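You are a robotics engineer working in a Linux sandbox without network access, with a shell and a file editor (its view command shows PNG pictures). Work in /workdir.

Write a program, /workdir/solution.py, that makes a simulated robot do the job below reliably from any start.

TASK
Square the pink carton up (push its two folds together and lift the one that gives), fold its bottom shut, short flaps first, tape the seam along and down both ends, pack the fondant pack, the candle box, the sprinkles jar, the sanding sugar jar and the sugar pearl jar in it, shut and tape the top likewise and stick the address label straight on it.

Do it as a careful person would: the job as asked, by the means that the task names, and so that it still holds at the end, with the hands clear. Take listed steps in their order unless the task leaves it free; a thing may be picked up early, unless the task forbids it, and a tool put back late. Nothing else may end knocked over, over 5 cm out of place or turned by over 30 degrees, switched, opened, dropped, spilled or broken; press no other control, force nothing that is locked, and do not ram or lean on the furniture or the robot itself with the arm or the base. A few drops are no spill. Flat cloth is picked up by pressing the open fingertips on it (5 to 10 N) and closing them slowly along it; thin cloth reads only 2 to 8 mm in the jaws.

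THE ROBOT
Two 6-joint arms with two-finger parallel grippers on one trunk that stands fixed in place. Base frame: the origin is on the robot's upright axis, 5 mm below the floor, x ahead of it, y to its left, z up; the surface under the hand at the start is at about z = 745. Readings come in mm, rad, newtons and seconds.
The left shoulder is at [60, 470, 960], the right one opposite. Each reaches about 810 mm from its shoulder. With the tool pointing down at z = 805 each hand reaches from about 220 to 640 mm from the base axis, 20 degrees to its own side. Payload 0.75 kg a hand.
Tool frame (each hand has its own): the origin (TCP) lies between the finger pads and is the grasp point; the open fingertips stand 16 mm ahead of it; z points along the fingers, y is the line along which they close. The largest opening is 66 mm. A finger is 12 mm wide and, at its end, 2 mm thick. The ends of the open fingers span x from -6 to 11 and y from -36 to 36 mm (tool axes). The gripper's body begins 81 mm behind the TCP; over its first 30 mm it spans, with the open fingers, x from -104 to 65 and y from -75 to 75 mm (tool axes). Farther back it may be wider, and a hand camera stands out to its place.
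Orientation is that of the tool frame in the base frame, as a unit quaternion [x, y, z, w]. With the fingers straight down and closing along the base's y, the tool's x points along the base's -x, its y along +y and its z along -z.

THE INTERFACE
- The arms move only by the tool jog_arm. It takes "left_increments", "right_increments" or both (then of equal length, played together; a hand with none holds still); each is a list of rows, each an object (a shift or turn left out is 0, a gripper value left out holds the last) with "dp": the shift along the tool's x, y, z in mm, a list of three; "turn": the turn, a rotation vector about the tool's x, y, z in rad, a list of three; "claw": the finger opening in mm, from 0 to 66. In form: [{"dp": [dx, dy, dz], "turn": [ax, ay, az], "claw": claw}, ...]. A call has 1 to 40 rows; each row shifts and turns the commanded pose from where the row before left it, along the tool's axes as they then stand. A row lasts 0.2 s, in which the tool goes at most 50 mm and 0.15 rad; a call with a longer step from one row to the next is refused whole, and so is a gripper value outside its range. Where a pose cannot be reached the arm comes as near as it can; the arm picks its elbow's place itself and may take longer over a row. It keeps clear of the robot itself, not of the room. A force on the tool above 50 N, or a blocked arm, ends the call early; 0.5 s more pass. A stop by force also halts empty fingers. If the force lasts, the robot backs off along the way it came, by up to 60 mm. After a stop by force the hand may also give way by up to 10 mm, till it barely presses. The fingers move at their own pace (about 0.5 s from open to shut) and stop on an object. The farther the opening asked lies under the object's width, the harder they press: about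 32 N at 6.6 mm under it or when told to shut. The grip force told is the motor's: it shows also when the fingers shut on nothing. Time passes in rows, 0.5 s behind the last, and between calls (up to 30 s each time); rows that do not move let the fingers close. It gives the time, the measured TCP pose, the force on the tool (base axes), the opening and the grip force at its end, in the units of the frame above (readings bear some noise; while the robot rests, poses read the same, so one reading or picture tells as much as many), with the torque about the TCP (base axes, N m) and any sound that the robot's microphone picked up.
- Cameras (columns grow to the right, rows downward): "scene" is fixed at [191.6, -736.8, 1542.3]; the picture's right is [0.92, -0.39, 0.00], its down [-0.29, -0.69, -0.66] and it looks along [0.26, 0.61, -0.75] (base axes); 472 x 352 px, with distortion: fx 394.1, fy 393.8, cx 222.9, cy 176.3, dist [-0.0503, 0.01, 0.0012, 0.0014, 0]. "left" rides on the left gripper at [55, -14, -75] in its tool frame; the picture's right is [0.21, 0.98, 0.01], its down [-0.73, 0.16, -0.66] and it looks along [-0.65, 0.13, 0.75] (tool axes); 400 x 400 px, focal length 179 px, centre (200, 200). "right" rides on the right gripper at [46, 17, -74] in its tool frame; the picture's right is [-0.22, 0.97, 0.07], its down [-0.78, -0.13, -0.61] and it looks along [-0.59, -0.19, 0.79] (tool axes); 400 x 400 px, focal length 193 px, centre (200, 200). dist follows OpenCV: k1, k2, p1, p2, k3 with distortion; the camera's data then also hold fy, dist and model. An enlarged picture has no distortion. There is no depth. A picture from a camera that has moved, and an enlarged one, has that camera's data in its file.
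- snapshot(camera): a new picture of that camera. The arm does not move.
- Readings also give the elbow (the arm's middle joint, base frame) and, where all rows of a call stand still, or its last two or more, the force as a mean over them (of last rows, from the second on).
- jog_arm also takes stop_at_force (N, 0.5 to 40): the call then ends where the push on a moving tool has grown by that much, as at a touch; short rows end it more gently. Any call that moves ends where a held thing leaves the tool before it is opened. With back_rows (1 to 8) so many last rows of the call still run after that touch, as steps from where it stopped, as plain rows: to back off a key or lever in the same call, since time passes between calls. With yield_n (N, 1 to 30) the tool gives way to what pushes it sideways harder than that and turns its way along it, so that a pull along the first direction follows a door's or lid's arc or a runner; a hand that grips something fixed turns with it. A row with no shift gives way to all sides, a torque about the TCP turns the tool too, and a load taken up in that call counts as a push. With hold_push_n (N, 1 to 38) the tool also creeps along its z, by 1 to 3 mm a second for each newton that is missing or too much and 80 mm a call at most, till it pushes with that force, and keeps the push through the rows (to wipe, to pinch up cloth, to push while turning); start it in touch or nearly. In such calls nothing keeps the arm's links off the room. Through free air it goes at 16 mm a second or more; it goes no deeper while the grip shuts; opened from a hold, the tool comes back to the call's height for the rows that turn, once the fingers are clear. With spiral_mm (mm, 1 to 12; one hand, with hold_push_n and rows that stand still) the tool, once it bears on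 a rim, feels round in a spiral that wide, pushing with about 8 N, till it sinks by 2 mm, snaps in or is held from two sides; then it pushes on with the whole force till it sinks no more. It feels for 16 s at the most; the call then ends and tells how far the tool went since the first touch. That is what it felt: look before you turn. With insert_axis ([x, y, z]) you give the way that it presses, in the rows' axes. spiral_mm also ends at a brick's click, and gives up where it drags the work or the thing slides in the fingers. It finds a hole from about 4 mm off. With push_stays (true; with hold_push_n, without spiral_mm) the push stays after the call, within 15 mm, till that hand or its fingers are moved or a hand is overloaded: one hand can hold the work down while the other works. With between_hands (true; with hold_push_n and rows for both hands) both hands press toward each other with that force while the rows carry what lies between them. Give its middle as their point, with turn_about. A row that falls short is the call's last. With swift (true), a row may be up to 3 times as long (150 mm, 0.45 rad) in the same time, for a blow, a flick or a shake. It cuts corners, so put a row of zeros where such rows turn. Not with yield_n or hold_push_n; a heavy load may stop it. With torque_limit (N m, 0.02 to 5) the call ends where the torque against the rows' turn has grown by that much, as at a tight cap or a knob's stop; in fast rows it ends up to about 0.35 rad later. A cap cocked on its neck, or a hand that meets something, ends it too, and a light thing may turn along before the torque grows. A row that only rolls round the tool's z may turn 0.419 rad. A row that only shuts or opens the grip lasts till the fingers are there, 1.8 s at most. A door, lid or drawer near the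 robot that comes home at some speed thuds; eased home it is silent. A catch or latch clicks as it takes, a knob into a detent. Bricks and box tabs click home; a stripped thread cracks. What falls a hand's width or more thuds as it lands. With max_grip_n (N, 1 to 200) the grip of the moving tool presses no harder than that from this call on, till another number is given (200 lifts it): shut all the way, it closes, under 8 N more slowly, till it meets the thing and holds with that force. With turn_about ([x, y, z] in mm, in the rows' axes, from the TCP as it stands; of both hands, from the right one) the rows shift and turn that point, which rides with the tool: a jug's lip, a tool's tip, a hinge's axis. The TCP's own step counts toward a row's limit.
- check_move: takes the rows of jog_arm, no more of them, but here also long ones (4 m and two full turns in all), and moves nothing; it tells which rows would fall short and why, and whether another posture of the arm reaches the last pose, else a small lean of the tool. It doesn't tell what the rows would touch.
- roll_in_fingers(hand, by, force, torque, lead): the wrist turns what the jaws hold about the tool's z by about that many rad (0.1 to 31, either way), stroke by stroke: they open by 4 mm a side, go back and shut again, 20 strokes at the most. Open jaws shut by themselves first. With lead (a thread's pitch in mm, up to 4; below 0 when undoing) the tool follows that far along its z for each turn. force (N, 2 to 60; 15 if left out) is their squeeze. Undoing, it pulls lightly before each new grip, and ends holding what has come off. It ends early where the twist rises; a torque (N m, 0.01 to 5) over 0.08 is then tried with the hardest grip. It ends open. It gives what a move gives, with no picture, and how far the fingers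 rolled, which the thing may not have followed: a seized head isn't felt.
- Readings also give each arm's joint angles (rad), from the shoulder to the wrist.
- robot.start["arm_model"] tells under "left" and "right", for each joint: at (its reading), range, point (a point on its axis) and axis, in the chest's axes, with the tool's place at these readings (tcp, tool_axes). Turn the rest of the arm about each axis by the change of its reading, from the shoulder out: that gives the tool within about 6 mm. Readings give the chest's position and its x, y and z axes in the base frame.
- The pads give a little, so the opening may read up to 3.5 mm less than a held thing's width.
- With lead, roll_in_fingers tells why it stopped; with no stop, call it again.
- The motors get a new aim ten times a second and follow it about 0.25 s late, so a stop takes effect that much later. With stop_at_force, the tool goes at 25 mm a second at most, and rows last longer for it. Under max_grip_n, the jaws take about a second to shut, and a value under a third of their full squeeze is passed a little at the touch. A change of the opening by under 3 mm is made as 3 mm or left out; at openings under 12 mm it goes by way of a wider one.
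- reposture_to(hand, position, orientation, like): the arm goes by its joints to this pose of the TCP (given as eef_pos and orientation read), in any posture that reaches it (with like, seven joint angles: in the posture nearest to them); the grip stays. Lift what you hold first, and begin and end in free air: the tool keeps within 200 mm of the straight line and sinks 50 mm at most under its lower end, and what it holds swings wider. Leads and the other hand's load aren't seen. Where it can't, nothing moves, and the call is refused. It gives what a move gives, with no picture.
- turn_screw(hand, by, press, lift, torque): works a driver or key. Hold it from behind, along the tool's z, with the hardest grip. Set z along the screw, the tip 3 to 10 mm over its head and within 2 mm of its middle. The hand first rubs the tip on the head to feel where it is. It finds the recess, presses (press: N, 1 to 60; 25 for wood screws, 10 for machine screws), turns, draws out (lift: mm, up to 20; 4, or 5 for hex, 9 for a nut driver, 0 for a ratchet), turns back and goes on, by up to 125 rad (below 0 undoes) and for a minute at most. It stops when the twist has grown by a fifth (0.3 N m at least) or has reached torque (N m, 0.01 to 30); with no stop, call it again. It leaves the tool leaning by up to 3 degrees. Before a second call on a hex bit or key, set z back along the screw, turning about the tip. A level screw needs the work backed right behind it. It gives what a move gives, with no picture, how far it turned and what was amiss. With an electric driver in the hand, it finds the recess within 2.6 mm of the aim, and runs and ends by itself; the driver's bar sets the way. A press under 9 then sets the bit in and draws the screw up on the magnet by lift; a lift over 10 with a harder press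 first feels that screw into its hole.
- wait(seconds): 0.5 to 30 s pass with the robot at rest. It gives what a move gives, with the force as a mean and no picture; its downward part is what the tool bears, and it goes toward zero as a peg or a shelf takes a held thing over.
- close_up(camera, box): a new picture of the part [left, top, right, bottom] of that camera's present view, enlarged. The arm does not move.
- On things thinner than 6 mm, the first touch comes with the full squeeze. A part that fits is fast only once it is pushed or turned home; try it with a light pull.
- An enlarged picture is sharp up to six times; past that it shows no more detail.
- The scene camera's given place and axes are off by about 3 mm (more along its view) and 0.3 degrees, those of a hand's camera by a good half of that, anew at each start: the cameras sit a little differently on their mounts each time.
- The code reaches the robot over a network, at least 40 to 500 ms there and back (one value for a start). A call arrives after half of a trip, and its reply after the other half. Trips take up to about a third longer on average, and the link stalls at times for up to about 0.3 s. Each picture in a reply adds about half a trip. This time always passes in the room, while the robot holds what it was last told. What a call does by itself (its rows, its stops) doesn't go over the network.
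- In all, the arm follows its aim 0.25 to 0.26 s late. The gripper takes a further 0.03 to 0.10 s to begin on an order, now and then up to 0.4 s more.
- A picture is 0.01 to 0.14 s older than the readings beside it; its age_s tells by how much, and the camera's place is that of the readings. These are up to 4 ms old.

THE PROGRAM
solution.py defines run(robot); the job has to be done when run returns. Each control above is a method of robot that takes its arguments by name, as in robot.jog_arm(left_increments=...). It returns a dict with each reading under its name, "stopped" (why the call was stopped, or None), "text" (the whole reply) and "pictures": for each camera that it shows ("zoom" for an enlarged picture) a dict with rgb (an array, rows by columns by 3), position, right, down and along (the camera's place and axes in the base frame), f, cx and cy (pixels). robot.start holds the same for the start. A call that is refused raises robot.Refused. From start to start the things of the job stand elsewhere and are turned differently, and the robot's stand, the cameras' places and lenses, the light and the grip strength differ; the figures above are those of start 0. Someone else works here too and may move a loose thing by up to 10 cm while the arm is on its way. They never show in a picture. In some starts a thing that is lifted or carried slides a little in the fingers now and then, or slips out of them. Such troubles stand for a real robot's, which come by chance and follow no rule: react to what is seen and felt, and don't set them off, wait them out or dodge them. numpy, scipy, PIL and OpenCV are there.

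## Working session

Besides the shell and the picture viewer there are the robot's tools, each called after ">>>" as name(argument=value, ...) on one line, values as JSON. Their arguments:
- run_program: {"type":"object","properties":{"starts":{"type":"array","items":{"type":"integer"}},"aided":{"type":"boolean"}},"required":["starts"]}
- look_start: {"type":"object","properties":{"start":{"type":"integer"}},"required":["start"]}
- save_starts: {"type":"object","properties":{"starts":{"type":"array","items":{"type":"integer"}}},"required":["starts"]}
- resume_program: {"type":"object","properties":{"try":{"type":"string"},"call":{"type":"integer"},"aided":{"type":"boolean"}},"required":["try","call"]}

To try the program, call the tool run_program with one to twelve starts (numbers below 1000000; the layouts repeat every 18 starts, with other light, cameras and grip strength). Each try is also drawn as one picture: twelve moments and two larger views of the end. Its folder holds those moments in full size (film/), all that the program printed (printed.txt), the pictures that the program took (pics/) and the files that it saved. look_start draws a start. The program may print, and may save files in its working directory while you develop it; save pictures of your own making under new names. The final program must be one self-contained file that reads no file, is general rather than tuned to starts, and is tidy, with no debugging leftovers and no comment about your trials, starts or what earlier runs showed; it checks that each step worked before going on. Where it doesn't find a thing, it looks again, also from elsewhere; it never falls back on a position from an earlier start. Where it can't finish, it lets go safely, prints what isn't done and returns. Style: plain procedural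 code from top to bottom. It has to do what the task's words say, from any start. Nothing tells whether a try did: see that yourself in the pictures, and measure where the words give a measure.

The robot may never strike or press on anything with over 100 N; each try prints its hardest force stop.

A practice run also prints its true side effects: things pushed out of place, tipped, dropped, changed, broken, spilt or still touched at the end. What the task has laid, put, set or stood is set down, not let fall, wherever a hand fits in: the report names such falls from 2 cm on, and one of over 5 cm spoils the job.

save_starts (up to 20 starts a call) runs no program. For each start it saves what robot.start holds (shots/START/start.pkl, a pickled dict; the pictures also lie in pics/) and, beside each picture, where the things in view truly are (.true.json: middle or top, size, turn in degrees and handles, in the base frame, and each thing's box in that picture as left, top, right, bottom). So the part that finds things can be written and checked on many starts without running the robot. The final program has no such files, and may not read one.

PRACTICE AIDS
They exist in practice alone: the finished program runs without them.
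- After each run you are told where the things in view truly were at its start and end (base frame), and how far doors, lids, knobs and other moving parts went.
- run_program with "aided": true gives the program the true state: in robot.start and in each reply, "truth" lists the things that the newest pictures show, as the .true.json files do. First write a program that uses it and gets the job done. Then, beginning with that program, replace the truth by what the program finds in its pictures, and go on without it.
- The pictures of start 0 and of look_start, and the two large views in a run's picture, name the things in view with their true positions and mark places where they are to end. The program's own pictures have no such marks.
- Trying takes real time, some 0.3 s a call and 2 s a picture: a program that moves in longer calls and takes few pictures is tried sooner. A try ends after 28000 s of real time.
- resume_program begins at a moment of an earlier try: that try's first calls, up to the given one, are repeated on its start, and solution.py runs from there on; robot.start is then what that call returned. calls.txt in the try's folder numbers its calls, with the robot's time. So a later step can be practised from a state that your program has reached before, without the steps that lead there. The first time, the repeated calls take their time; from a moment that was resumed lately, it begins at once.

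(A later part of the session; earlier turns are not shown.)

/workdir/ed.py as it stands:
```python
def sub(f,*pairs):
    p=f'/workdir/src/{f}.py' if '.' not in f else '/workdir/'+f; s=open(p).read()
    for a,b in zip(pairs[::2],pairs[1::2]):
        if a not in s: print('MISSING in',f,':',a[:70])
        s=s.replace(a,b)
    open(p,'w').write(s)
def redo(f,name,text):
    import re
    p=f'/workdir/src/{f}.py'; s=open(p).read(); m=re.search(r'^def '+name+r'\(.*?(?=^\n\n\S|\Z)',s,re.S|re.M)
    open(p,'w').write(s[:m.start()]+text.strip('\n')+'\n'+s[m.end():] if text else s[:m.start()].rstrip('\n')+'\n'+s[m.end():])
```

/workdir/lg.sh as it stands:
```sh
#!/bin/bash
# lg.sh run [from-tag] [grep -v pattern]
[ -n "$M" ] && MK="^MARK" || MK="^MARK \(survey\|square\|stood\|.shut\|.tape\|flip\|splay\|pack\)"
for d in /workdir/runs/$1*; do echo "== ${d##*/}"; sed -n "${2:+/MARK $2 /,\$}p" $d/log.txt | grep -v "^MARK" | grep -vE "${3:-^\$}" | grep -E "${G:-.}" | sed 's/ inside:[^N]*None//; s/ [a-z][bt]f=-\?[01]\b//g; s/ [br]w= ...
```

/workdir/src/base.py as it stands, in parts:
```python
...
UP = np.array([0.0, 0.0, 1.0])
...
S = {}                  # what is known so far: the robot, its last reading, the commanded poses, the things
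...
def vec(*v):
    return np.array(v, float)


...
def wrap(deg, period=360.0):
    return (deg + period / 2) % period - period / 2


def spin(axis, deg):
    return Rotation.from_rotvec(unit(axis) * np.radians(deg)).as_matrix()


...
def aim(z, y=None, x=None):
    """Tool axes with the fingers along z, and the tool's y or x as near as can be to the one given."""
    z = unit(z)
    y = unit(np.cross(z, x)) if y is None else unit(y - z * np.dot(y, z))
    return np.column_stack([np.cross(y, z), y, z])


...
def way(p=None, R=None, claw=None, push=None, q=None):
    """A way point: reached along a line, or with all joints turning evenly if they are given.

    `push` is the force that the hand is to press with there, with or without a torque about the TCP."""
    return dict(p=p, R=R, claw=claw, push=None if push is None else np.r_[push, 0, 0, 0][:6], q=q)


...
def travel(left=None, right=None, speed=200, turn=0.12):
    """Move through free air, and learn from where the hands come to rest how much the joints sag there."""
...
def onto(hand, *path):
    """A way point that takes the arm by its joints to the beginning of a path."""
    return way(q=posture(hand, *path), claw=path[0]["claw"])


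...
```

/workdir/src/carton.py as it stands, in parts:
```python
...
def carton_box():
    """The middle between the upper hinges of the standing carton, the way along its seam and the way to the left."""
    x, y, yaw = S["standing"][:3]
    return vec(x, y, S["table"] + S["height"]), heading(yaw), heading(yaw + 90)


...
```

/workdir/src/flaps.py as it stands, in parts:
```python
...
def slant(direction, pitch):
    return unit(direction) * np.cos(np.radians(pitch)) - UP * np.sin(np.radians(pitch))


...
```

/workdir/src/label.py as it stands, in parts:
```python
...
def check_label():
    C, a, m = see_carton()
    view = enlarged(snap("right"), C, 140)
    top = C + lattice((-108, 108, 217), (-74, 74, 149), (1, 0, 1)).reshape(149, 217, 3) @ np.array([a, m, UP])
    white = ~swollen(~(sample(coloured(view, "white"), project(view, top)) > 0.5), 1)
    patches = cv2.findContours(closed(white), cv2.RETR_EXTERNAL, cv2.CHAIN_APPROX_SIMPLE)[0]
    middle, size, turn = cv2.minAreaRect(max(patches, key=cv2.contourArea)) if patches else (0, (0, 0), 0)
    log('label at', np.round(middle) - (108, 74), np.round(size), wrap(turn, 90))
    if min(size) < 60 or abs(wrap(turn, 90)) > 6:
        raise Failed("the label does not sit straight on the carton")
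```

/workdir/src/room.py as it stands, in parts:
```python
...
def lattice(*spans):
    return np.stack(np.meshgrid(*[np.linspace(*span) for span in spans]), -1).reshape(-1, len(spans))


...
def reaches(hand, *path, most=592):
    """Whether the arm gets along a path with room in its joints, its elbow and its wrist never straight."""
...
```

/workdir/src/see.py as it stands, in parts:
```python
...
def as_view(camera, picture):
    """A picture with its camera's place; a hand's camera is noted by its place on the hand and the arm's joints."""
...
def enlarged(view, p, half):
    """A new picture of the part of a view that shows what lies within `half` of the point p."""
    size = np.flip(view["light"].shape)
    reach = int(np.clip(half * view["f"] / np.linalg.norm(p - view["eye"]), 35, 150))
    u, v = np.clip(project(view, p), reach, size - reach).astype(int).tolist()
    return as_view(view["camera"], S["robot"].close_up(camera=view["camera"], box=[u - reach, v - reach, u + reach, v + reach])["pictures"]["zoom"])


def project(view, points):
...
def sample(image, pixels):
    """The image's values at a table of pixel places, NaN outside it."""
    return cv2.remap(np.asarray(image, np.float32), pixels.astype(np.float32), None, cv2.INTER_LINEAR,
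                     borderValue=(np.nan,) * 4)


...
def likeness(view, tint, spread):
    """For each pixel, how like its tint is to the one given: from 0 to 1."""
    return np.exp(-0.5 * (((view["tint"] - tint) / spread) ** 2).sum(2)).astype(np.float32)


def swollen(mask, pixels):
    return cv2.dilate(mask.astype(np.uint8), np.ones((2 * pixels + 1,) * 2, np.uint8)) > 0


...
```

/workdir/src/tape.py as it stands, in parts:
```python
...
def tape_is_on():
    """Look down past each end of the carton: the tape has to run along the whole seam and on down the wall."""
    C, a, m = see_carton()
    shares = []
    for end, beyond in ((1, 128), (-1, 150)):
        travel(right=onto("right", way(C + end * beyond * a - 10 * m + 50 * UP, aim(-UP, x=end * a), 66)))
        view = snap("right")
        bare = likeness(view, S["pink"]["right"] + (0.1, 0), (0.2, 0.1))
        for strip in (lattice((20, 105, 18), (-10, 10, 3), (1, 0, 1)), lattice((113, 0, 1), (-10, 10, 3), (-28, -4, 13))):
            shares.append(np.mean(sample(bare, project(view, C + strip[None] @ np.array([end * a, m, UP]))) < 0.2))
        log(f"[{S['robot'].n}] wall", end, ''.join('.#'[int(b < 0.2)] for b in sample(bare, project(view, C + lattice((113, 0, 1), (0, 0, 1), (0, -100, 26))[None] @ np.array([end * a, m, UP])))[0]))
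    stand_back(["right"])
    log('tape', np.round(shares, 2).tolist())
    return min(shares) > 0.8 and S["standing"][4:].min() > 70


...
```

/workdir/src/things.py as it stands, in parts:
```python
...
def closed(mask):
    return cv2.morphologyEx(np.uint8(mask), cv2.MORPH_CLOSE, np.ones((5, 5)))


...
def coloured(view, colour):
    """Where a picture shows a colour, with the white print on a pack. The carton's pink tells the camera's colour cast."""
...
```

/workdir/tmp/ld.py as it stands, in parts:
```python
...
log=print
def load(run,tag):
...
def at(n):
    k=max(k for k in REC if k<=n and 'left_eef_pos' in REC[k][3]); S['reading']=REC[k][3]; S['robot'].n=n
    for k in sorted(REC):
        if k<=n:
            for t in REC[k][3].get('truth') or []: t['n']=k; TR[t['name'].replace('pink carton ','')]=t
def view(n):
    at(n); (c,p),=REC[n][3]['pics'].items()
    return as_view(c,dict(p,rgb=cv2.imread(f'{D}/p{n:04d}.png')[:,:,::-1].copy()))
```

View /workdir/tmp/a.png

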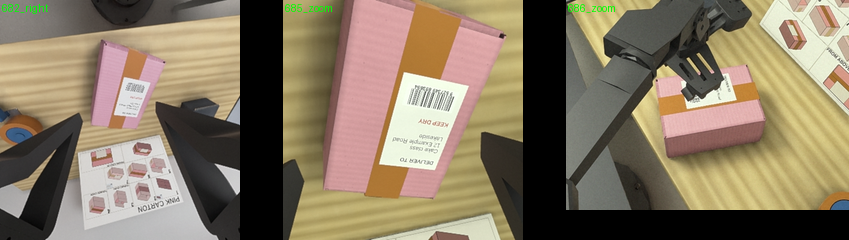

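```bash
cd /workdir && cat src/things.py; cat tmp/ld.py; cat src/dev.py | head -80
```

```text
# ---------------------------------------------------------------- finding the things on the table

# The colour, shape, usual size and spread of the size of each thing.
KINDS = {"leaflet": ("white", "sheet", (40, 420, 2), (0.01, 0.01, 0.01)),
         "label": ("white", "sheet", (114, 76, 74.5), (0.01, 0.01, 1)), "gun": ("blue", "gun", (128, 20, 43.5), (0.01, 0.01, 0.01)),
         "fondant pack": ("green", "box", (76, 45, 32), (5, 4, 3)), "candle box": ("yellow", "box", (79, 42, 25), (5, 4, 3)),
         "red jar": ("red", "jar", (45, 45, 69), (3, 0.01, 6)), "blue jar": ("blue", "jar", (45, 45, 69), (3, 0.01, 6)),
         "white jar": ("white", "jar", (45, 45, 69), (3, 0.01, 6))}


def closed(mask):
    return cv2.morphologyEx(np.uint8(mask), cv2.MORPH_CLOSE, np.ones((5, 5)))


def hulls(mask):
    filled = mask.copy()
    for patch in cv2.findContours(closed(mask), cv2.RETR_LIST, cv2.CHAIN_APPROX_SIMPLE)[0]:
        cv2.fillConvexPoly(filled, cv2.convexHull(patch), 1)
    return filled


def coloured(view, colour):
    """Where a picture shows a colour, with the white print on a pack. The carton's pink tells the camera's colour cast."""
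    cast = S["pink"][view["camera"]] - (0.32, 0.06)
    red, blue = np.moveaxis(view["tint"] - cast, -1, 0)
    wood = S["wood"][view["camera"]] - cast
    masks = {"red": (red > 0.62) & (blue > -0.3), "blue": blue - red > 0.4, "green": (red < -0.1) & (blue < -0.1),
             "yellow": (np.abs(red - 0.1) < 0.18) & (blue < min(wood[1] - 0.22, -0.6)),
             "white": (np.hypot(red, blue) < 0.12) & (view["light"] > 0.8 * S["bright"][view["camera"]])}
    mask, white = np.uint8(masks[colour] & (view["light"] > 55)), closed(masks["white"])
    if colour in ("green", "yellow"):
        count, labels = cv2.connectedComponents(white)
        within = np.bincount(labels.ravel(), hulls(mask).ravel(), count) / np.bincount(labels.ravel())
        mask = hulls(mask | swollen(white & (within[labels] > 0.2), 2 if view["camera"] in HANDS else 1))
    return np.float32(white if colour == "white" else mask)


def not_table(view):
    """Where a picture shows something else than the table, the carton and the robot."""
    plain = likeness(view, S["wood"][view["camera"]], (0.09, 0.15)) + pink(view, 0.05)
    return np.float32(closed((plain < 0.3) | (coloured(view, "red") + coloured(view, "blue") > 0)))


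def papers(view):
    """Where a picture shows the leaflet and the label, unless something stands before them."""
    leaflet = S["things"]["leaflet"]
    face = leaflet["centre"] + vec((0, 1, 1), (0, -1, 1), (0, -1, -1), (0, 1, -1)) * (leaflet["size"] / 2 + 8) @ leaflet["axes"].T
    return swollen(covered(view, np.vstack([[face], thing_faces("sheet", *S["seen"]["label"])])), 2)


def prisms(shape, length, width, height):
    """The parts of a thing that bear its colour: each one's outline from above, its foot and its top."""
    square, circle = vec((1, 1), (-1, 1), (-1, -1), (1, -1)) / 2, 0.51 * np.array([heading(deg)[:2] for deg in range(0, 360, 30)])
    return {"sheet": [(square * (length, width), height - 0.2, height)], "box": [(square * (length, width), 0, height)],
            "jar": [(circle * length, height - 14, height)],
            "lying jar": [(square * (length, width * c), height * (1 - s) / 2, height * (1 + s) / 2) for c, s, _ in map(heading, (15, 45, 75))],
            "gun": [(square * (length, width) + (4, 0), 14.5, height), (circle * 75 + (132, 27), 54, 55)]}[shape]


def thing_faces(shape, x, y, yaw, *size):
    faces = []
    for ring, foot, top in prisms(shape, *size):
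        low, high = np.insert(ring, 2, foot, 1), np.insert(ring, 2, top, 1)
        faces += [(low[i - 1], low[i], high[i], high[i - 1]) for i in range(len(ring))]
        faces += [(high[i], high[i + 1], high[-i - 2], high[-i - 1]) for i in range(len(ring) // 2 - 1)]
    return np.array(faces) @ spin(UP, yaw).T + (x, y, S["table"])


def shape_of(name, size):
    return "lying jar" if "jar" in name and size[0] > size[2] else KINDS[name][1]


def note(name, numbers):
    """Keep a thing's place, turn and size, and the room that it takes. A lying jar's turn points to its lid."""
    shape = shape_of(name, numbers[3:])
    numbers[2] = numbers[2] if shape in ("gun", "lying jar") else wrap(numbers[2], 180)
    numbers[4] = numbers[3] if shape == "jar" else numbers[4]
    S["seen"][name] = numbers
    foot, axes, (length, width, height) = vec(*numbers[:2], S["table"]), spin(UP, numbers[2]), numbers[3:]
    middle, size = {"leaflet": ((50, 0, 130), (10, 420, 297)), "label": ((14, 0, 37.5), (142, 120, 75)),
                    "gun": ((132, 27, 29), (112, 112, 58))}.get(name, ((0, 0, height / 2), (length + 1.5, width + 1.5, height)))
    S["things"][name] = block(foot + axes @ middle, axes @ spin(vec(0, 1, 0), 26 * (name == "leaflet")), size, shape in ("jar", "gun"))
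    S["things"][name]["lying"] = shape == "lying jar"
    if name == "gun":
        S["things"]["handle"] = block(foot + 29 * UP, axes, (122, 22, 30))
        S["things"]["roller"] = block(foot + axes @ (195, -25, 29), axes, (105, 45, 58))


def likeliest(name, views, maps, size, allowed):
    """The likeliest of the allowed places for a thing: how well it fits, its x and y, and its turn."""
    shape = shape_of(name, size)
    grid = plan_grid(S["table"] + (size[2] / 2 if shape == "lying jar" else size[2] - 3))
    hidden = [(blackish(view) | (pink(view) > 0.5) & ("height" in S)) & (name != "label") for view in views]
    plans = np.array([sample(np.where(behind & (shown == 0), np.nan, shown), project(view, grid)) for view, shown, behind in zip(views, maps, hidden)])
    plan, places = np.float32(np.nansum(plans, 0) / np.maximum(np.isfinite(plans).sum(0) + 0.2, min(len(views) / 2, 2.2))), []
    for yaw in range(-90, {"jar": -89, "gun": 270}.get(shape, 90), 10):
        body = np.zeros((101, 101), np.uint8)
        for ring, _, _ in prisms(shape, *size):
            cv2.fillConvexPoly(body, np.int32(400 + 2 * ring @ spin(UP, yaw)[1::-1, :2].T), 1, shift=3)
        border = swollen(body, 4) & ~swollen(body, 1)
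        score = allowed * cv2.filter2D(plan, -1, np.float32(body / body.sum() - border / border.sum()), borderType=cv2.BORDER_CONSTANT)
        places.append((score.max(), *grid.reshape(-1, 3)[score.argmax(), :2], yaw))
    return max(places)


def sides(name):
    """A thing's length, width and height on each of the sides that it may have come to rest on."""
    small, middle, large = np.sort(S["seen"][name][3:])
    return {"jar": [(small, middle, large), (large, middle, small)],
            "box": [(large, middle, small), (large, small, middle)]}.get(KINDS[name][1], [S["seen"][name][3:]])


def seek(name, views, within=140, sizes=None):
    """Look for a thing in the views, so far from where it was last seen. Tells whether it was found."""
    colour, _, usual, spread = KINDS[name]
    grid, allowed, found = plan_grid(S["table"] + 15), S["top"].copy(), []
    if name in S["seen"]:
        usual, spread = S["seen"][name][3:], (0.01, 0.01, 0.01)
        allowed &= np.linalg.norm(grid[..., :2] - S["seen"][name][:2], axis=2) < within
    if name != "leaflet" and (colour == "white" or sizes):
        allowed &= gaps(grid + 55 * UP, [S["things"]["leaflet"]]) > 25
    allowed &= gaps(grid, obstacles(name) if "jar" in name else S["carton blocks"]) > 5
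    for size in sizes or [usual]:
        shape = shape_of(name, size)
        maps = [not_table(view) if shape == "lying jar" else coloured(view, colour) for view in views]
        if name == "white jar" or shape == "lying jar":
            maps = [np.where(papers(view) & (shown > 0), np.nan, shown) for view, shown in zip(views, maps)]
        score, *place = likeliest(name, views, maps, size, allowed)

        def scene(numbers):
            faces = thing_faces(shape, *numbers)
            return [(view, faces) for view in views]

        numbers, doubt, agree = fit(scene, np.r_[place, size], np.r_[8, 8, 0.01 if shape == "jar" else 8, spread], maps, (6, 4, 3, 2))
        inside, around = agreement(views, maps, thing_faces(shape, *numbers))
        seen_log(name, numbers, score, doubt, f'{shape} {inside:.2f} {around:.2f}')
        plain = {"jar": score > 0.42 if sizes else score > 0.52 and around < 0.18, "lying jar": inside - around > 0.4}.get(shape, inside > 0.35)
        if (plain or name not in S["seen"]) and score > 0.12 and doubt[:2].max() < 4 + 9 * (name == "leaflet"):
            found.append((inside - around + 0.15 * (shape == "jar"), numbers))
    if found:
        note(name, max(found, key=lambda one: one[0])[1])
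        if shape_of(name, S["seen"][name][3:]) == "lying jar":
            find_lid(name, views)
    return bool(found)


def find_lid(name, views):
    """Turn what is noted of a lying jar round if its other end shows more of the lid's colour."""
    thing, hue = S["things"][name], {"red": (1, 0), "blue": (0, 1), "white": (-1, 1)}[KINDS[name][0]]
    ends = thing["centre"] + lattice((0.32, 0.46, 4), (-0.2, 0.2, 5), (0.45, 0, 1)) * vec([(1, 1, 1)], [(-1, 1, 1)]) * thing["size"] @ thing["axes"].T
    lid, foot = np.array([np.median(sample(np.where(blackish(view), np.nan, view["tint"] @ hue), project(view, ends)), 1) for view in views]).T
    log('lid', 100 * lid, 100 * foot)
    note(name, S["seen"][name] + (0, 0, 180 * (np.nansum(foot - lid) > 0.02), 0, 0, 0))


def look_for(name, hand):
    """Find a thing anew from where the hand is, or else from elsewhere. Tells whether the hand could stay."""
    views, just_found = [snap(hand), snap("scene")], S.pop("found", None) == name
    if seek(name, views):
        if KINDS[name][1] == "box":
            seek(name, [enlarged(views[0], S["things"][name]["centre"], 80)], 40)
        return True
    if not just_found:
        search(name)
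    return just_found


def search(name):
    """Look all over the table for a thing that has been moved or has fallen."""
    travel(**{hand: aloft(hand, *aimed(hand), 250) for hand in HANDS})
    stand_back()
    for hand in ("right",) if name == "gun" else HANDS:
        views = []
        for x, y in ((300, 330), (420, 200), (260, 40), (380, 60)):
            place = vec(x, SIDE[hand] * y - 170 * (hand == "right"), S["table"])
            travel(**{hand: onto(hand, looking(place + 330 * UP, place + (100, 0, 0), 0))})
            views.append(snap(hand))
        stand_back([hand])
        if seek(name, views + [snap("scene")], 2000, sides(name)):
            S["found"] = name
            return
    raise Failed(f"the {name} is not to be seen")


def find_table(views):
    """Note the table's tint, and which points of the plan lie on the table."""
    grid, plans = plan_grid(S["table"]), []
    S["wood"], S["bright"] = {}, {}
    for camera in S["pink"]:
        own = [view for view in views if view["camera"] == camera]
        seen = np.vstack([sample(np.dstack([view["tint"], view["light"], pink(view)]), project(view, grid[45:110:2, 60:270:2])) for view in own])
        S["wood"][camera], S["bright"][camera] = np.median(seen[seen[..., 3] < 0.3][:, :2], 0), np.median(seen[seen[..., 3] > 0.7][:, 2])
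        plans += [sample(pink(view) + likeness(view, S["wood"][camera], (0.07, 0.12)), project(view, grid)) for view in own]
    bare = np.nansum(plans, 0) / (np.isfinite(plans).sum(0) + 0.5) > 0.45
    count, labels, stats, _ = cv2.connectedComponentsWithStats(swollen(~swollen(~bare, 3), 3).astype(np.uint8))
    top = np.zeros(bare.shape, np.uint8)
    cv2.fillConvexPoly(top, cv2.convexHull(cv2.findNonZero(np.uint8(labels == 1 + stats[1:, 4].argmax()))), 1)
    S["top"] = top > 0
    S["edge"] = grid[S["top"] & (np.abs(grid[..., 1] - WORK_Y) < 30)][:, 0].min()


def on_table(points):
    """How far the points lie inside the table's edge."""
    inside = 4 * cv2.distanceTransform(np.uint8(S["top"]), cv2.DIST_L2, 5)
    return np.nan_to_num(sample(inside, (points[None, :, 1::-1] - plan_grid(0)[0, 0, 1::-1]) / 4)[0])


def survey():
    views, S["flat"] = calibrate(look_round())
    for hand in HANDS:
        S["aim"][hand] = S["aim"][hand] + S["offset"][hand]
        S["command"][hand] = S["command"][hand][0] + S["base"][hand], S["command"][hand][1]
    find_table(views)
    S.update({"seen": {}, "things": {}, "carton blocks": []})
    for name in KINDS:
        if not seek(name, views):
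            raise Failed(f"the {name} is not to be seen")
    choose_work_place(175)
import os,sys,glob; os.chdir('/tmp')
exec(open('/workdir/solution.py').read())
log=print
def load(run,tag):
    global D,REC
    D=glob.glob(f'/workdir/runs/{run}*')[0]; n,st,tr=pickle.load(open(f'{D}/state_{tag}.pkl','rb')); S.update(st); TR.clear(); TR.update(tr)
    S['robot']=type('R',(),{'n':n}); REC={}
    with open(D+'/rec.pkl','rb') as f:
        while True:
            try: r=pickle.load(f)
            except EOFError: break
            REC[r[0]]=r
def at(n):
    k=max(k for k in REC if k<=n and 'left_eef_pos' in REC[k][3]); S['reading']=REC[k][3]; S['robot'].n=n
    for k in sorted(REC):
        if k<=n:
            for t in REC[k][3].get('truth') or []: t['n']=k; TR[t['name'].replace('pink carton ','')]=t
def view(n):
    at(n); (c,p),=REC[n][3]['pics'].items()
    return as_view(c,dict(p,rgb=cv2.imread(f'{D}/p{n:04d}.png')[:,:,::-1].copy()))

# ================================================================ practice harness
import json, pickle, copy, os, time as _time
np.set_printoptions(precision=1,suppress=True,linewidth=200)
_LOG=open('log.txt','a')
def log(*a):
    print(*a,file=_LOG); _LOG.flush()
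TR={}
class Dev:
    def __init__(s,robot,n=0):
        s.r=robot; s.n=n; s.start=robot.start; s.Refused=robot.Refused; s.take(robot.start); s.rec=open('rec.pkl','ab')
    def take(s,r):
        if r.get('truth'):
            for t in r['truth']: t['n']=s.n; TR[t['name'].replace('pink carton ','')]=t
    def __getattr__(s,name):
        f=getattr(s.r,name)
        def g(**k):
            r=f(**k); s.n+=1; s.take(r)
            d={a:b for a,b in r.items() if a not in('pictures',)}
            d['pics']={c:{a:b for a,b in p.items() if a!='rgb'} for c,p in r.get('pictures',{}).items()}
            for c,p in r.get('pictures',{}).items():
                cv2.imwrite(f'p{s.n:04d}.png',p['rgb'][:,:,::-1])
            pickle.dump((s.n,name,{a:b for a,b in k.items() if 'incre' not in a},d,copy.deepcopy({k:S.get(k) for k in('command','trim')+STATE})),s.rec); s.rec.flush()
            extra=[l for l in r.get('text','').split('\n') if l and not l.startswith(('time','left_','right_','chest','left joints','right joints','stops so far'))]
            if extra and name not in('snapshot','close_up'): log(f'  [{s.n}]',' | '.join(extra)[:260])
            return r
        return g
def mark(tag):
    n=S['robot'].n
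    pickle.dump((n,{k:v for k,v in S.items() if k!='robot'},TR),open(f'state_{tag}.pkl','wb'))
    log('MARK',tag,'call',n,'t',S['reading']['time'],_time.strftime('%H:%M:%S'))
def dev_begin(robot,run=None,tag=None):
    if run is None:
        begin(Dev(robot)); return
    import glob
    n,st,tr=pickle.load(open(sorted(glob.glob(f'/workdir/runs/{run}*/state_{tag}.pkl'),key=len)[0],'rb'))
    TR.update(tr); S.update(st); S['robot']=Dev(robot,n)
    [t.setdefault('lying',False) for t in S['things'].values()]
    for k in STATE: S.setdefault(k,{h:np.zeros(6) for h in HANDS})
    if 'left_eef_pos' in robot.start: S['reading']=robot.start
def rep(tag='',hands=HANDS):
    s=f"[{S['robot'].n}] {tag} t={S['reading']['time']}"
    for h in ([hands] if isinstance(hands,str) else hands):
        s+=f" | {h[0]} p{pose(h)[0].astype(int)} e{(pose(h)[0]-aimed(h)[0]).round().astype(int)} F{force(h).astype(int)} M{(10*moment(h)).round().astype(int)} w{opening(h)}"
    log(s)
def _proj(c,P):
    d=np.asarray(P,float)-c['position']; z=d@c['along']
    return np.array([c['cx']+c['f']*(d@c['right'])/z,c['cy']+c['f']*(d@c['down'])/z]),c['f']/z
def peek(P,half=220,tag=''):
    if 'devcam' not in S: S['devcam']={k:v for k,v in S['robot'].snapshot(camera='scene')['pictures']['scene'].items() if k!='rgb'}
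    (u,v),k=_proj(S['devcam'],P); w=min(half*k,235); h=w*0.745
    u=np.clip(u,w,472-w); v=np.clip(v,h,352-h)
    S['robot'].close_up(camera='scene',box=[int(u-w),int(v-h),int(u+w),int(v+h)])
    tell(tag)
def tell(tag=''):
    n=S['robot'].n
    s=' '.join(f"{''.join(w[0] for w in k.split())}={t['now']:.0f}" for k,t in sorted(TR.items(),key=lambda e:e[0].split()[::-1]) if 'now' in t and t['n']==n)
    for k in ("pink carton",):
        t=TR.get(k)
        if t and t['n']==n: s+=f" {k[-6:]}:{np.array(t.get('centre',t.get('top'))).astype(int)} y{t['yaw']:.0f} t{t.get('tilt')}"
    log(f'[{n}] {tag} TRUE',s)
def dev_at(robot,run,n,tag):
    """resume at call n (a picture call, or one followed by another call) of a run"""
    import glob
    dev_begin(robot,run,tag); S['robot'].n=n
    for t in TR.values(): t['n']=min(t['n'],n-1)
    with open(sorted(glob.glob(f'/workdir/runs/{run}*/rec.pkl'),key=len)[0],'rb') as f:
        while True:
            r=pickle.load(f)
            if r[0]<=n and 'left_eef_pos' in r[3]: S['reading']=r[3]
            if r[0]==n+1: S.update(r[4]); break

OFF6={'left':np.radians([-1,.8,-.7,2.4,.7,-3.7]),'right':np.radians([-1.5,1.4,-1.5,2.7,2.9,4.7])}
def adopt(off=OFF6):
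    S['offset']=off; S['aim']={h:joints_for(h,*S['command'][h],joints(h))+off[h] for h in HANDS}; S['lead']={h:np.zeros(6) for h in HANDS}; S['trim']={h:np.zeros(6) for h in HANDS}
def true_carton():
    """origin = centre of the front wall's inner face; axes a,b,n; wall angle"""
    n0=max(t['n'] for k,t in TR.items() if 'flap' in k or 'wall' in k); ts={k:t for k,t in TR.items() if t['n']==n0}
    th=next((t['now'] if k!='back wall' else 180-t['now'] for k,t in ts.items() if 'wall' in k),None)
    if th is None: th=TR['left wall']['now']
```

```bash
cd /workdir && cat > tmp/t1.py <<'E'
exec(open('/workdir/tmp/ld.py').read())
import re
for d in sorted(glob.glob('/workdir/runs/1[2-4]*_start*')):
    try: t=open(d+'/log.txt').read()
    except: continue
    if 'label at' not in t or not os.path.exists(d+'/state_ttape.pkl'): continue
    load(os.path.basename(d),'ttape')
    m=re.findall(r'\[(\d+)\] carton \[([^\]]*)\][^\n]*\n[^\n]*\nlabel at([^\n]*)',t)
    if not m: continue
    n=int(m[-1][0]); S['standing']=np.array(m[-1][1].split(),float); C,a,mm=carton_box()
    v=view(n+2); v['camera']='right'
    at(n+2); (c,p),=REC[n+2][3]['pics'].items(); v=as_view('right',dict(p,rgb=cv2.imread(f'{D}/p{n+2:04d}.png')[:,:,::-1].copy()))
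    top = C + lattice((-108, 108, 217), (-74, 74, 149), (1, 0, 1)).reshape(149, 217, 3) @ np.array([a, mm, UP])
    px=project(v,top); T=sample(v['tint'],px)-(S['pink']['right']-(0.32,0.06)); L=sample(v['smooth'],px)
    lab=(T[...,0]<0.16)&(T[...,1]>-0.3)&(L.max(2)>150)
    white = ~swollen(~(sample(closed((np.abs(v["tint"] - S["pink"]["right"] + (0.32, 0.06)) < (0.17,0.3)).all(2)), px) > 0.5), 1)
    patches = cv2.findContours(closed(white), cv2.RETR_EXTERNAL, cv2.CHAIN_APPROX_SIMPLE)[0]
    middle, size, turn = cv2.minAreaRect(max(patches, key=cv2.contourArea))
    print(os.path.basename(d),np.round(np.median(T[lab],0)*100),np.median(L[lab],0).round(),(100*(S['pink']['right']-(0.32,0.06))).round(),m[-1][2][:32],'|',np.round(middle)-(108,74),np.round(size),round(wrap(turn,90),1))
E
python3 -W ignore tmp/t1.py
```

```text
Traceback (most recent call last):
  File "/workdir/tmp/t1.py", line 7, in <module>
    load(os.path.basename(d),'ttape')
    ~~~~^^^^^^^^^^^^^^^^^^^^^^^^^^^^^
  File "<string>", line 6, in load
FileNotFoundError: [Errno 2] No such file or directory: '/workdir/runs/131_start10/state_ttape.pkl'
```

```bash
cd /workdir && sed -i "s|D=glob.glob(f'/workdir/runs/{run}\*')\[0\]|D=min(glob.glob(f'/workdir/runs/{run}*'),key=len)|" tmp/ld.py && python3 -W ignore tmp/t1.py
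```

```text
Traceback (most recent call last):
  File "/workdir/tmp/t1.py", line 11, in <module>
    v=view(n+2); v['camera']='right'
  File "<string>", line 20, in view
  File "<string>", line 473, in as_view
  File "<string>", line 479, in placed
KeyError: 'zoom'
```

```bash
cd /workdir && sed -i "/v=view(n+2); v/d" tmp/t1.py && python3 -W ignore tmp/t1.py
```

```text
131_start1 [-2. -1.] [253. 225. 228.] [13.  3.]  [ 1. 20.] [ 74. 112.] -0.734527 | [ 2. 20.] [ 75. 113.] 0.0
131_start15 [ 7. -2.] [237. 215. 224.] [2. 6.]  [ 7. 27.] [112.  73.] 0.7073193 | [ 7. 27.] [112.  74.] 0.9
131_start2 [5. 4.] [192. 177. 179.] [ 3. -3.]  [ 7. 15.] [113.  74.] 1.3639274 | [ 7. 15.] [113.  74.] 1.5
131_start8 [ 0. -7.] [227. 241. 231.] [-6.  3.]  [ 9. 28.] [112.  74.] 1.1934894 | [ 8. 28.] [113.  75.] 1.6
135_start10 [9. 6.] [207. 203. 205.] [-7. -5.]  [0. 0.] [ 71. 112.] -2.68377685 | [0. 1.] [ 74. 112.] -3.1
135_start22 [ 1. -9.] [202. 205. 195.] [-2.  4.]  [ 4. 21.] [111.  73.] 1.7899105 | [ 4. 21.] [114.  75.] 1.8
135_start24 [ 0. -6.] [204. 204. 191.] [-0. -0.]  [ 6. 29.] [113.  73.] 1.3169124 | [ 5. 28.] [113.  74.] 1.1
135_start29 [-0.  6.] [217. 220. 227.] [-1. -3.]  [ 8. 32.] [ 74. 111.] 0.0 | [ 8. 32.] [113.  75.] 0.6
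135_start34 [-0.  5.] [247. 244. 254.] [ 1. -2.]  [ 2. 24.] [112.  74.] 2.6025621 | [ 1. 25.] [113.  75.] 2.5
135_start5 [-6.  4.] [224. 248. 247.] [-3. -4.]  [6. 6.] [ 75. 112.] 0.0 | [7. 5.] [114.  76.] 1.1
142_start36 [-2. -8.] [254. 254. 254.] [2. 8.]  [ 8. 10.] [112.  74.] 0.5968095 | [ 8. 10.] [ 75. 113.] 0.0
142_start40 [-4.  1.] [236. 237. 247.] [3. 2.]  [ 6. 23.] [ 74. 112.] 0.0 | [ 5. 23.] [114.  75.] 1.1
142_start43 [-2.  4.] [254. 250. 254.] [ 3. -3.]  [5. 7.] [ 74. 112.] 0.0 | [6. 6.] [ 75. 113.] 0.0
142_start48 [ -7. -10.] [202. 225. 213.] [-3.  4.]  [22. -1.] [75. 68.] -1.68468475 | [0. 0.] [ 76. 113.] -1.8
142_start49 [-1.  2.] [227. 216. 220.] [6. 0.]  [3. 6.] [ 74. 112.] -1.81829833 | [2. 6.] [ 75. 113.] -2.0
142_start50 [  3. -13.] [238. 247. 226.] [-6.  4.]  [-32.  21.] [58. 23.] 0.0 | [ 4. 21.] [112.  73.] 0.0
```

```bash
cd /workdir && cat src/survey.py | head -70; cat > tmp/t2.py <<'E'
exec(open('/workdir/tmp/ld.py').read())
import re
seen=set()
for d in sorted(glob.glob('/workdir/runs/1[0-4]*_start*'))[::-1]:
    k=d.split('start')[1]
    if k in seen or not os.path.exists(d+'/state_survey.pkl') or not os.path.exists(d+'/rec.pkl'): continue
    load(os.path.basename(d),'survey'); N=S['robot'].n
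    try: views=[view(n) for n in REC if n<=N and REC[n][1]=='snapshot' and n>2]
    except Exception as e: continue
    seen.add(k); s=os.path.basename(d).ljust(12)
    for name in ('label','white jar','leaflet','fondant pack'):
        x=S['seen'][name]; P=vec(*x[:2],S['table']+x[5])+(lattice((-.3,.3,7),(-.3,.3,7),(0,0,1))*(1.4 if name[0]=='f' else 1)*x[3:])@spin(UP,x[2]).T
        s+=' |'+name[:3]
        for cam in ('left','right','scene'):
            T=[sample(np.dstack([v['tint']-(S['pink'][cam]-(0.32,0.06)),v['light']/S['bright'][cam]]),project(v,P[None]))[0] for v in views if v['camera']==cam]
            T=np.vstack(T) if T else np.zeros((0,3)); T=T[T[:,2]>0.7]
            if name[0]=='f': T=T[T[:,0]<np.percentile(T[:,0],50)] if len(T) else T
            if name[0]!='f' or cam=='scene': s+=' %3d,%3d'%tuple(100*np.median(T,0)[:2]) if len(T)>10 else '       -'
    print(s,'wood',(100*(S['wood']['scene']-S['pink']['scene']+(0.32,0.06))).round())
E
python3 -W ignore tmp/t2.py
```

```text
# ---------------------------------------------------------------- the first look round

TABLE = 745.0           # roughly, till it is measured
MIDDLE = (440, -220)
WORK_Y = -165           # where the carton stands while it is shut and packed
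# For each hand: the TCP's x, y and height, the spot on the table that it looks at, and its roll.
TOUR = ((((350, 130, 290), (400, 110), 0), ((300, -250, 270), MIDDLE, 0)),
        (((450, 200, 250), (540, 120), 90), ((280, -100, 170), MIDDLE, 30)),
        (((300, 270, 250), (370, 220), -60), ((300, -350, 170), MIDDLE, -30)),
        (((400, 50, 250), (520, 20), -30), ((250, -300, 270), MIDDLE, -150)),
        (((500, 100, 270), MIDDLE, -120), ((500, -450, 170), MIDDLE, -60)),
        (((450, 100, 270), MIDDLE, -30), ((450, -500, 280), (520, -500), -60)),
        (((500, 100, 270), MIDDLE, 60), ((400, -420, 250), (520, -520), 30)),
        (((250, -150, 270), MIDDLE, -120), ((380, -620, 260), (480, -600), 60)),
        (((250, 100, 270), MIDDLE, 150), ((250, -450, 270), MIDDLE, 120)),
        (((250, 0, 170), MIDDLE, 30), ((250, -500, 270), MIDDLE, 180)),
        (((250, 100, 270), MIDDLE, -90), ((300, -450, 270), MIDDLE, -150)))


def look_round():
    S["mount"] = {camera: np.zeros(6) for camera in HANDS + ("scene",)}
    views = [as_view(camera, picture) for camera, picture in S["robot"].start["pictures"].items()]
    for stop in TOUR:
        travel(**{hand: onto(hand, looking(vec(*p) + TABLE * UP, vec(*spot, TABLE), roll))
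                  for hand, (p, spot, roll) in zip(HANDS, stop)})
        views += [snap(hand) for hand in HANDS]
    return views + [snap("scene")]


def plan_grid(height, step=4.0):
    """Points on a level plane over the part of the table that the hands reach."""
    x, y = np.meshgrid(np.arange(120, 820, step), np.arange(-850, 520, step), indexing="ij")
    return np.dstack([x, y, np.full_like(x, height)])


def flat_faces(x, y, yaw, table):
    """The flat carton as it is seen from above, its middle at x, y."""
    a, b = heading(yaw), heading(yaw + 90)
    parts = [(-186, -35, -47, 47, 5, 10.5), (-35, 186, -50, 50, 10.5, 10)]
    for s in (1, -1):
        parts += [(-183, -35, 47 * s, 125.5 * s, 5, 10), (-35, 183, 50 * s, 127 * s, 11, 11.5)]
    return np.array([[vec(x, y, table + h) + s * a + t * b for s, t, h in ((s0, t0, h0), (s1, t0, h1), (s1, t1, h1), (s0, t1, h0))]
                     for s0, s1, t0, t1, h0, h1 in parts])


def spot_flat_carton(view):
    """The middle and the turn of the pink oblong on the table, give or take a half turn."""
    grid = plan_grid(TABLE + 8)
    pixels = project(view, grid)
    tint = sample(view["tint"], pixels)
    tint = tint[(np.abs(tint[..., 0] - 0.35) < 0.2) & (sample(view["light"], pixels) > 100)]
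    S["pink"] = {"scene": np.median(tint[np.argsort(tint @ (0.5, 1))[-2500:]], 0)}
    score, best = np.nan_to_num(sample(pink(view), pixels) - 0.5), []
    x, y = np.meshgrid(*[4.0 * np.arange(-57, 58)] * 2, indexing="ij")
    for yaw in range(-180, 0, 3):
        a = heading(yaw)
        oblong = (np.abs(x * a[0] + y * a[1]) < 185) & (np.abs(y * a[0] - x * a[1]) < 125)
        total = cv2.filter2D(score, -1, oblong.astype(np.float32) / oblong.sum(), borderType=cv2.BORDER_CONSTANT)
        best.append((total.max(), *grid.reshape(-1, 3)[total.argmax(), :2], yaw))
    return max(best)


def calibrate(views):
    """Find the flat carton, the table's height, and how far the joints and the cameras are off their readings."""
    score, x, y, yaw = spot_flat_carton(views[-1])
    inner = vec(x, y, TABLE) + 0.5 * (rims(flat_faces(x, y, yaw, TABLE)).reshape(1, -1, 3) - (x, y, TABLE))
    for hand in HANDS:
        S["pink"][hand] = np.nanmedian(np.hstack([sample(np.where(view["light"][..., None] > 100, view["tint"], np.nan), project(view, inner))
142_start50  |lab   2, -2   5, -3   0, -2 |whi   2, -2   5, -4   0, -4 |lea   4, -6   8, -6   2, -6 |fon -24,-35 wood [ 11. -35.]
142_start49  |lab   4,  2   1,  0   0,  0 |whi   4,  2   2,  0   1, -2 |lea   7,  0   5, -3   5, -3 |fon  -5,-11 wood [ 19. -38.]
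142_start48  |lab   0,  4  -2, -3   2,  1 |whi   1,  0  -2, -3   1,  0 |lea   3, -1   0, -6   4, -2 |fon -16,-28 wood [ 17. -27.]
142_start45  |lab   5,  0   5, -2   0, -5 |whi   4, -1   4, -2   0, -6 |lea   5, -4   7, -5   2, -9 |fon  -9,-16 wood [ 28. -18.]
142_start43  |lab   4,  4  -1,  2   3,  3 |whi   6,  7  -1,  2   3,  3 |lea   5, -1   3, -2   6,  0 |fon  -4,-11 wood [ 21. -27.]
142_start40  |lab  -2, -6  -3, -2  -1, -2 |whi  -1, -6  -1, -5  -1, -3 |lea   1, -8   0, -7   1, -5 |fon -21,-31 wood [ 22. -39.]
142_start36  |lab   1, -1  -1, -7   0, -6 |whi   0, -1  -2, -8   0, -6 |lea   5, -6   3, -8   4, -7 |fon       - wood [ 23. -45.]
142_start21  |lab   1, -3   0, -5  -1, -3 |whi   1, -3   0, -5  -1, -4 |lea   4, -6   3, -8   2, -7 |fon -14,-31 wood [ 23. -39.]
135_start5   |lab   2,  3   3,  4  -1,  0 |whi  -1,  0   3,  4   0,  0 |lea   6,  1   3,  0   0, -3 |fon       - wood [ 15. -14.]
135_start35  |lab  -2, -3  -4, -2  -5, -3 |whi  -2, -3  -5, -4  -4, -4 |lea   0, -5   0, -3  -1, -5 |fon -23,-25 wood [ 19. -24.]
135_start34  |lab   0,  0   0,  1   0, -3 |whi   3,  0   1,  0   0, -2 |lea   6, -3   3, -3   4, -5 |fon -10,-21 wood [ 15. -28.]
135_start29  |lab   0,  1   3,  2  -2,  0 |whi  -2,  1   3,  2  -1, -1 |lea   2, -1   5,  0   1, -4 |fon -10,-15 wood [ 20. -11.]
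135_start24  |lab  -1, -2   1, -3  -4, -6 |whi   0, -3   2, -3  -1, -9 |lea   3, -7   6, -7   2,-10 |fon -10,-24 wood [ 11. -42.]
135_start22  |lab  -3,  0   0, -2  -1,  1 |whi  -6,  0   0, -3   0, -1 |lea   0, -3   3, -5   0, -3 |fon -18,-26 wood [ 19. -44.]
135_start10  |lab   3, -1   4,  0  -1,  0 |whi   3, -2   4,  0   0,  0 |lea   6, -3   7, -1   4, -1 |fon -13,-24 wood [ 10. -39.]
131_start8   |lab   3, -3   2, -1  -2, -2 |whi   3, -3   4, -2  -1,  0 |lea   6, -4   5, -3   2, -5 |fon -18,-30 wood [ 26. -36.]
131_start3   |lab   3,  0   2, -2   3,  0 |whi   2, -1   2, -3   3,  0 |lea   5, -4   5, -5   6, -3 |fon -13,-23 wood [ 18. -24.]
131_start2   |lab   0, -2   0,  0  -1,  0 |whi   0, -2   0,  0  -1,  0 |lea   2, -4   4, -3   3, -2 |fon -14,-18 wood [ 22. -14.]
131_start16  |lab   5,  2   1,  3   2,  4 |whi   5,  1   2,  1   0,  6 |lea   8,  0   5,  0   6,  0 |fon  -6, -7 wood [ 22. -27.]
131_start15  |lab  -3, -5  -1, -5  -6, -4 |whi  -4, -3  -1, -6  -7, -5 |lea   0, -8   0, -8   0, -9 |fon -36,-40 wood [ 21. -38.]
131_start1   |lab   0,  0  -7,  1  -3,  2 |whi   0,  0  -7,  0  -1,  0 |lea   3, -2   1,  0   0,  0 |fon  -9,-10 wood [ 17. -16.]
127_start9   |lab   6,  2   4, -3  -2, -5 |whi   6,  2   5,  0  -2, -6 |lea  11, -2   8, -1   1, -7 |fon -10,-16 wood [ 14. -37.]
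127_start7   |lab   0, -3   0,  0  -1, -3 |whi  -1, -4  -2,  1   0, -4 |lea   3, -6   3, -3   2, -6 |fon -10,-27 wood [ 14. -29.]
127_start14  |lab   0,  1   0,  0  -2,  0 |whi   1,  0   0,  0   0,  0 |lea   3, -2   3, -3   1, -2 |fon -27,-31 wood [ 21. -14.]
127_start13  |lab   1,  5   1, -2   7,  4 |whi   0,  7   2, -2   5,  0 |lea   4,  0   5, -2   6, -1 |fon  -4,-15 wood [ 13. -24.]
127_start12  |lab   1, -2  -1, -3  -3, -4 |whi   2, -3  -1, -2  -2, -5 |lea   4, -4   0, -7   1, -7 |fon -20,-30 wood [ 10. -31.]
118_start11  |lab   2, -1   0,  0  -2, -1 |whi   0, -3   0, -1  -1, -2 |lea   5, -4   3, -3   2, -5 |fon -11,-18 wood [ 13. -33.]
116_start4   |lab   1, -2   1,  0   0,  0 |whi   1, -2   0, -3   0, -1 |lea   4, -4   3, -6   3, -2 |fon -17,-30 wood [ 19. -23.]
116_start0   |lab   3,  0   0,  1  -2, -2 |whi   4,  3   0,  1  -1, -3 |lea   5, -3   2, -3   3, -5 |fon  -7,-11 wood [ 21. -18.]
```

```bash
cd /workdir && cat > tmp/t3.py <<'E'
exec(open('/workdir/tmp/ld.py').read())
for run in ('142_start50','135_start10','142_start48'):
    load(run,'survey')
    for cam in ('scene','right'):
        s=f'{run} {cam}: '; ns=[n for n in REC if REC[n][1]=='snapshot' and REC[n][2]['camera']==cam]
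        for n in ns[:3]+ns[3:-3:len(ns)//7]+ns[-3:]:
            v=view(n); 
            r=v['tint'][5:25,440:468] if cam=='scene' else v['tint'][340:395,:][v['light'][340:395]<80]
            s+=' %d:%d,%d'%(n,*(100*r.reshape(-1,2).mean(0)))
        print(s)
E
python3 -W ignore tmp/t3.py
```

```text
142_start50 scene:  36:0,-9 41:0,-9 54:0,-9 63:0,-9 144:0,-9 253:0,-9 326:0,-9 403:0,-9 468:0,-9 554:-1,-9 626:0,-9 629:-1,-9 649:0,-9
142_start50 right:  5:3,-2 8:5,-4 11:3,-2 14:4,-1 89:2,-1 174:10,-7 279:3,-1 379:3,-1 459:3,-1 553:9,-1 625:2,-2 648:2,-2 650:2,-2
135_start10 scene:  36:3,0 41:2,0 53:2,0 65:3,0 139:2,0 279:2,0 349:2,0 439:2,0 517:2,0 590:2,0 716:2,0 719:2,0 739:2,0
135_start10 right:  5:1,-4 8:3,-5 11:3,-4 14:9,-6 88:1,-4 189:0,-3 292:1,-3 438:1,-5 548:1,-3 647:1,-3 715:1,-4 738:1,-4 740:1,-3
142_start48 scene:  36:-5,-8 41:-5,-8 53:-5,-8 63:-5,-8 128:-5,-8 220:-6,-8 364:-6,-8 454:-5,-8 541:-5,-8 632:-6,-8 740:-6,-8 743:-6,-9 764:-6,-8
142_start48 right:  5:-2,-1 8:-1,-3 11:-2,0 14:1,-1 102:-4,0 189:-4,0 320:7,-6 420:-2,-1 535:-2,-1 655:-1,2 739:-2,-1 763:-2,-1 765:-2,-1
```

```bash
cd /workdir && cat > tmp/e.py <<'E'
from ed import *
sub('see','''    """A new picture of the part of a view that shows what lies within `half` of the point p."""''','''    """A new picture of the part of a view that shows what lies within `half` of the point p, in that view's colours."""''',
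'''    return as_view(view["camera"], S["robot"].close_up(camera=view["camera"], box=[u - reach, v - reach, u + reach, v + reach])["pictures"]["zoom"])
''','''    picture = S["robot"].close_up(camera=view["camera"], box=[u - reach, v - reach, u + reach, v + reach])["pictures"]["zoom"]
    gain = view["rgb"][v - reach:v + reach, u - reach:u + reach].mean((0, 1)) / picture["rgb"].mean((0, 1))
    return as_view(view["camera"], dict(picture, rgb=picture["rgb"] * gain))
''')
sub('label','''    white = ~swollen(~(sample(coloured(view, "white"), project(view, top)) > 0.5), 1)
''','''    white = ~swollen(~(sample(closed(likeness(view, S["pink"]["right"] - PINK, (0.15, 0.22)) > 0.5), project(view, top)) > 0.5), 1)
''')
sub('things','''S["pink"][view["camera"]] - (0.32, 0.06)''','''S["pink"][view["camera"]] - PINK''','''# The colour, shape, usual''','''PINK = (0.32, 0.06)     # the carton's tint in a camera without a colour cast
# The colour, shape, usual''')
sub('tape','''        travel(right=onto("right", way(C + end * beyond * a - 10 * m + 50 * UP, aim(-UP, x=end * a), 66)))
''','''        eye, tilts = C + end * beyond * a - 10 * m + 124 * UP, [aim(slant(a, pitch), x=end * a) for pitch in (90, 80, 70, 60)]
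        places = [way(eye + R @ vec(-46, 0, 74), R, 66) for R in tilts]
        travel(right=onto("right", max(places, key=lambda place: reaches("right", place, most=600))))
''','((1, 128), (-1, 150))','((1, 174), (-1, 196))')
E
PYTHONPATH=. python3 tmp/e.py; ./lg.sh 142_start21 stood | cut -c1-190 | head -50; cat tmp/tr.py
```

```text
== 142_start21
[198] carton [445 -239 -74 78 0 1 1 -1] err [0.5 0.4 0.5] 77 in 0.88 out 0.00 [62 80 78]
[198] TRUE lw=77 carton:[371 -244 862] y-74 t90
[205] carton [464 -181 -40 78 0 0 -0 -3] err [0.8 0.7 0.2] 77 in 0.87 out 0.01 [82 55 74]
[205] TRUE lw=77 carton:[406 -229 862] y-40 t90
[212] carton [435 -160 -17 78 -1 -0 -1 -4] err [0.5 0.7 -0.7] 78 in 0.84 out 0.01 [82 52 73]
[212] TRUE lw=78 carton:[400 -229 862] y-17 t90
[219] carton [417 -163 -16 78 -0 1 0 -9] err [0.8 1 -1 ] 78 in 0.84 out 0.01 [87 63 79]
[219] TRUE lw=78 carton:[384 -233 862] y-15 t90
 tips l[-106 20 48] F[-3 3 0] r[75 -13 -19] F[3 2 7]
[223] TRUE rbf=119 lw=90 carton:[401 -243 864] y-17 t90
 tips l[-112 17 48] F[-4 4 -0] r[114 1 -38] F[-11 -8 3]
[226] TRUE rbf=157 lw=88 carton:[396 -238 862] y-14 t90
 tips l[-112 17 48] F[-4 4 0] r[115 -1 -41] F[10 12 2]
[228] TRUE rbf=146 lw=88 carton:[396 -238 862] y-14 t90
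 tips l[-73 1 16] F[-16 17 24] r[125 -12 -41] F[8 2 -0]
[233] TRUE fbf=-5 lbf=68 rbf=146 lw=86 carton:[399 -247 862] y-16 t90
 [236] stopped in row 8 (left hand): the force on the tool passed its limit at 61 N (the readings are from after the stop); the commanded pose is now the measured one
RETRY shut_end Stopped('a hand was stopped in row 8 (left hand): the force on the tool passed its limit at 61 N (the readings are from after the stop); the commanded pose is now th
[237] TRUE fbf=16 lbf=72 rbf=90 btf=10 lw=92 carton:[421 -236 862] y-16 t90
[238] restate left [0 0 0 0 0 0] [0 0 1 0 -1 0]
[239] restate right [0 0 0 0 0 0] [2 -1 0 3 -2 -1]
[247] carton [405 -120 -2 88 39 -0 38 -0] err [-0.9 -0.4 0 ] 88 in 0.87 out 0.00 [71 72 89]
[247] TRUE fbf=2 lbf=41 rbf=89 lw=88 carton:[404 -196 862] y-2 t90
[254] carton [413 -158 -14 89 40 -0 39 0] err [-0.4 -0.4 0.1] 88 in 0.86 out 0.02 [74 77 100]
[254] TRUE fbf=2 lbf=41 rbf=89 lw=88 carton:[396 -232 862] y-14 t90
 tips l[-110 18 44] F[7 -7 -0] r[67 -11 -22] F[-1 2 3]
[258] TRUE bbf=-2 fbf=2 lbf=41 rbf=112 lw=90 carton:[415 -228 862] y-9 t90
 [260] stopped in row 7 (right hand): the held thing left the tool; the commanded pose is now the measured one
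 tips l[-111 16 55] F[5 -5 -2] r[119 -2 -30] F[-10 -9 -2]
[262] TRUE lbf=41 rbf=151 lw=88 carton:[406 -226 863] y-9 t90
 tips l[-111 16 55] F[5 -5 -3] r[120 -2 -26] F[13 11 1]
[264] TRUE lbf=41 rbf=135 lw=87 carton:[406 -226 862] y-9 t90
 tips l[-76 -2 16] F[-16 17 23] r[122 -9 -27] F[7 2 2]
[269] TRUE bbf=2 fbf=-3 lbf=70 rbf=134 lw=86 carton:[407 -238 862] y-7 t90
 [272] stopped in row 8 (right hand): the force on the tool passed its limit at 54 N (the readings are from after the stop); the commanded pose is now the measured one
RETRY shut_end Stopped('a hand was stopped in row 8 (right hand): the force on the tool passed its limit at 54 N (the readings are from after the stop); the commanded pose is now t
[273] TRUE fbf=17 lbf=73 rbf=90 btf=4 lw=92 carton:[425 -229 862] y-7 t90
[274] restate left [0 0 0 0 0 0] [0 0 0 1 1 -1]
[275] restate right [0 0 0 0 0 0] [1 0 0 3 0 -3]
[283] carton [381 -112 -4 89 50 -0 40 -0] err [-1 -0.1 -0.1] 88 in 0.87 out 0.00 [71 80 81]
[283] TRUE fbf=2 lbf=46 rbf=90 lw=88 carton:[378 -189 862] y-4 t90
[290] carton [411 -161 -15 89 40 -1 39 1] err [-0.2 -1 0.1] 89 in 0.86 out 0.02 [75 80 95]
[290] TRUE fbf=2 lbf=42 rbf=90 lw=89 carton:[393 -234 862] y-15 t90
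 tips l[-111 17 45] F[8 -6 -1] r[65 -8 -24] F[-1 3 5]
[294] TRUE fbf=2 lbf=42 rbf=117 lw=88 carton:[393 -236 862] y-14 t90
 tips l[-111 16 45] F[9 -7 -1] r[115 -0 -35] F[-11 -11 3]
[297] TRUE fbf=2 lbf=42 rbf=155 lw=88 carton:[392 -234 863] y-14 t90
 tips l[-111 16 45] F[7 -6 -1] r[114 -1 -39] F[11 11 2]
[299] TRUE fbf=2 lbf=42 rbf=144 lw=88 carton:[391 -235 862] y-14 t90
import sys
exec(open('/workdir/tmp/ld.py').read())
run,tag,a0,b0=sys.argv[1:5]; load(run,tag); C,a,m=S['box']; B=np.array([a,m,UP])
for n in range(int(a0),int(b0)+1):
    if 'left_eef_pos' not in REC[n][3]: continue
    at(n); S.update(REC[n+1][4])
    print(n,*[f"{h[0]}{(B@(pose(h)[0]+pose(h)[1]@vec(0,(opening(h)/2+1)*(-1 if h=='left' else 1),16)-C)).round()} e{(B@(pose(h)[0]-aimed(h)[0])).round()} F{(B@force(h)).round()} s{strain(h):.0f} w{opening(h):.0f}" for h in HANDS])
```

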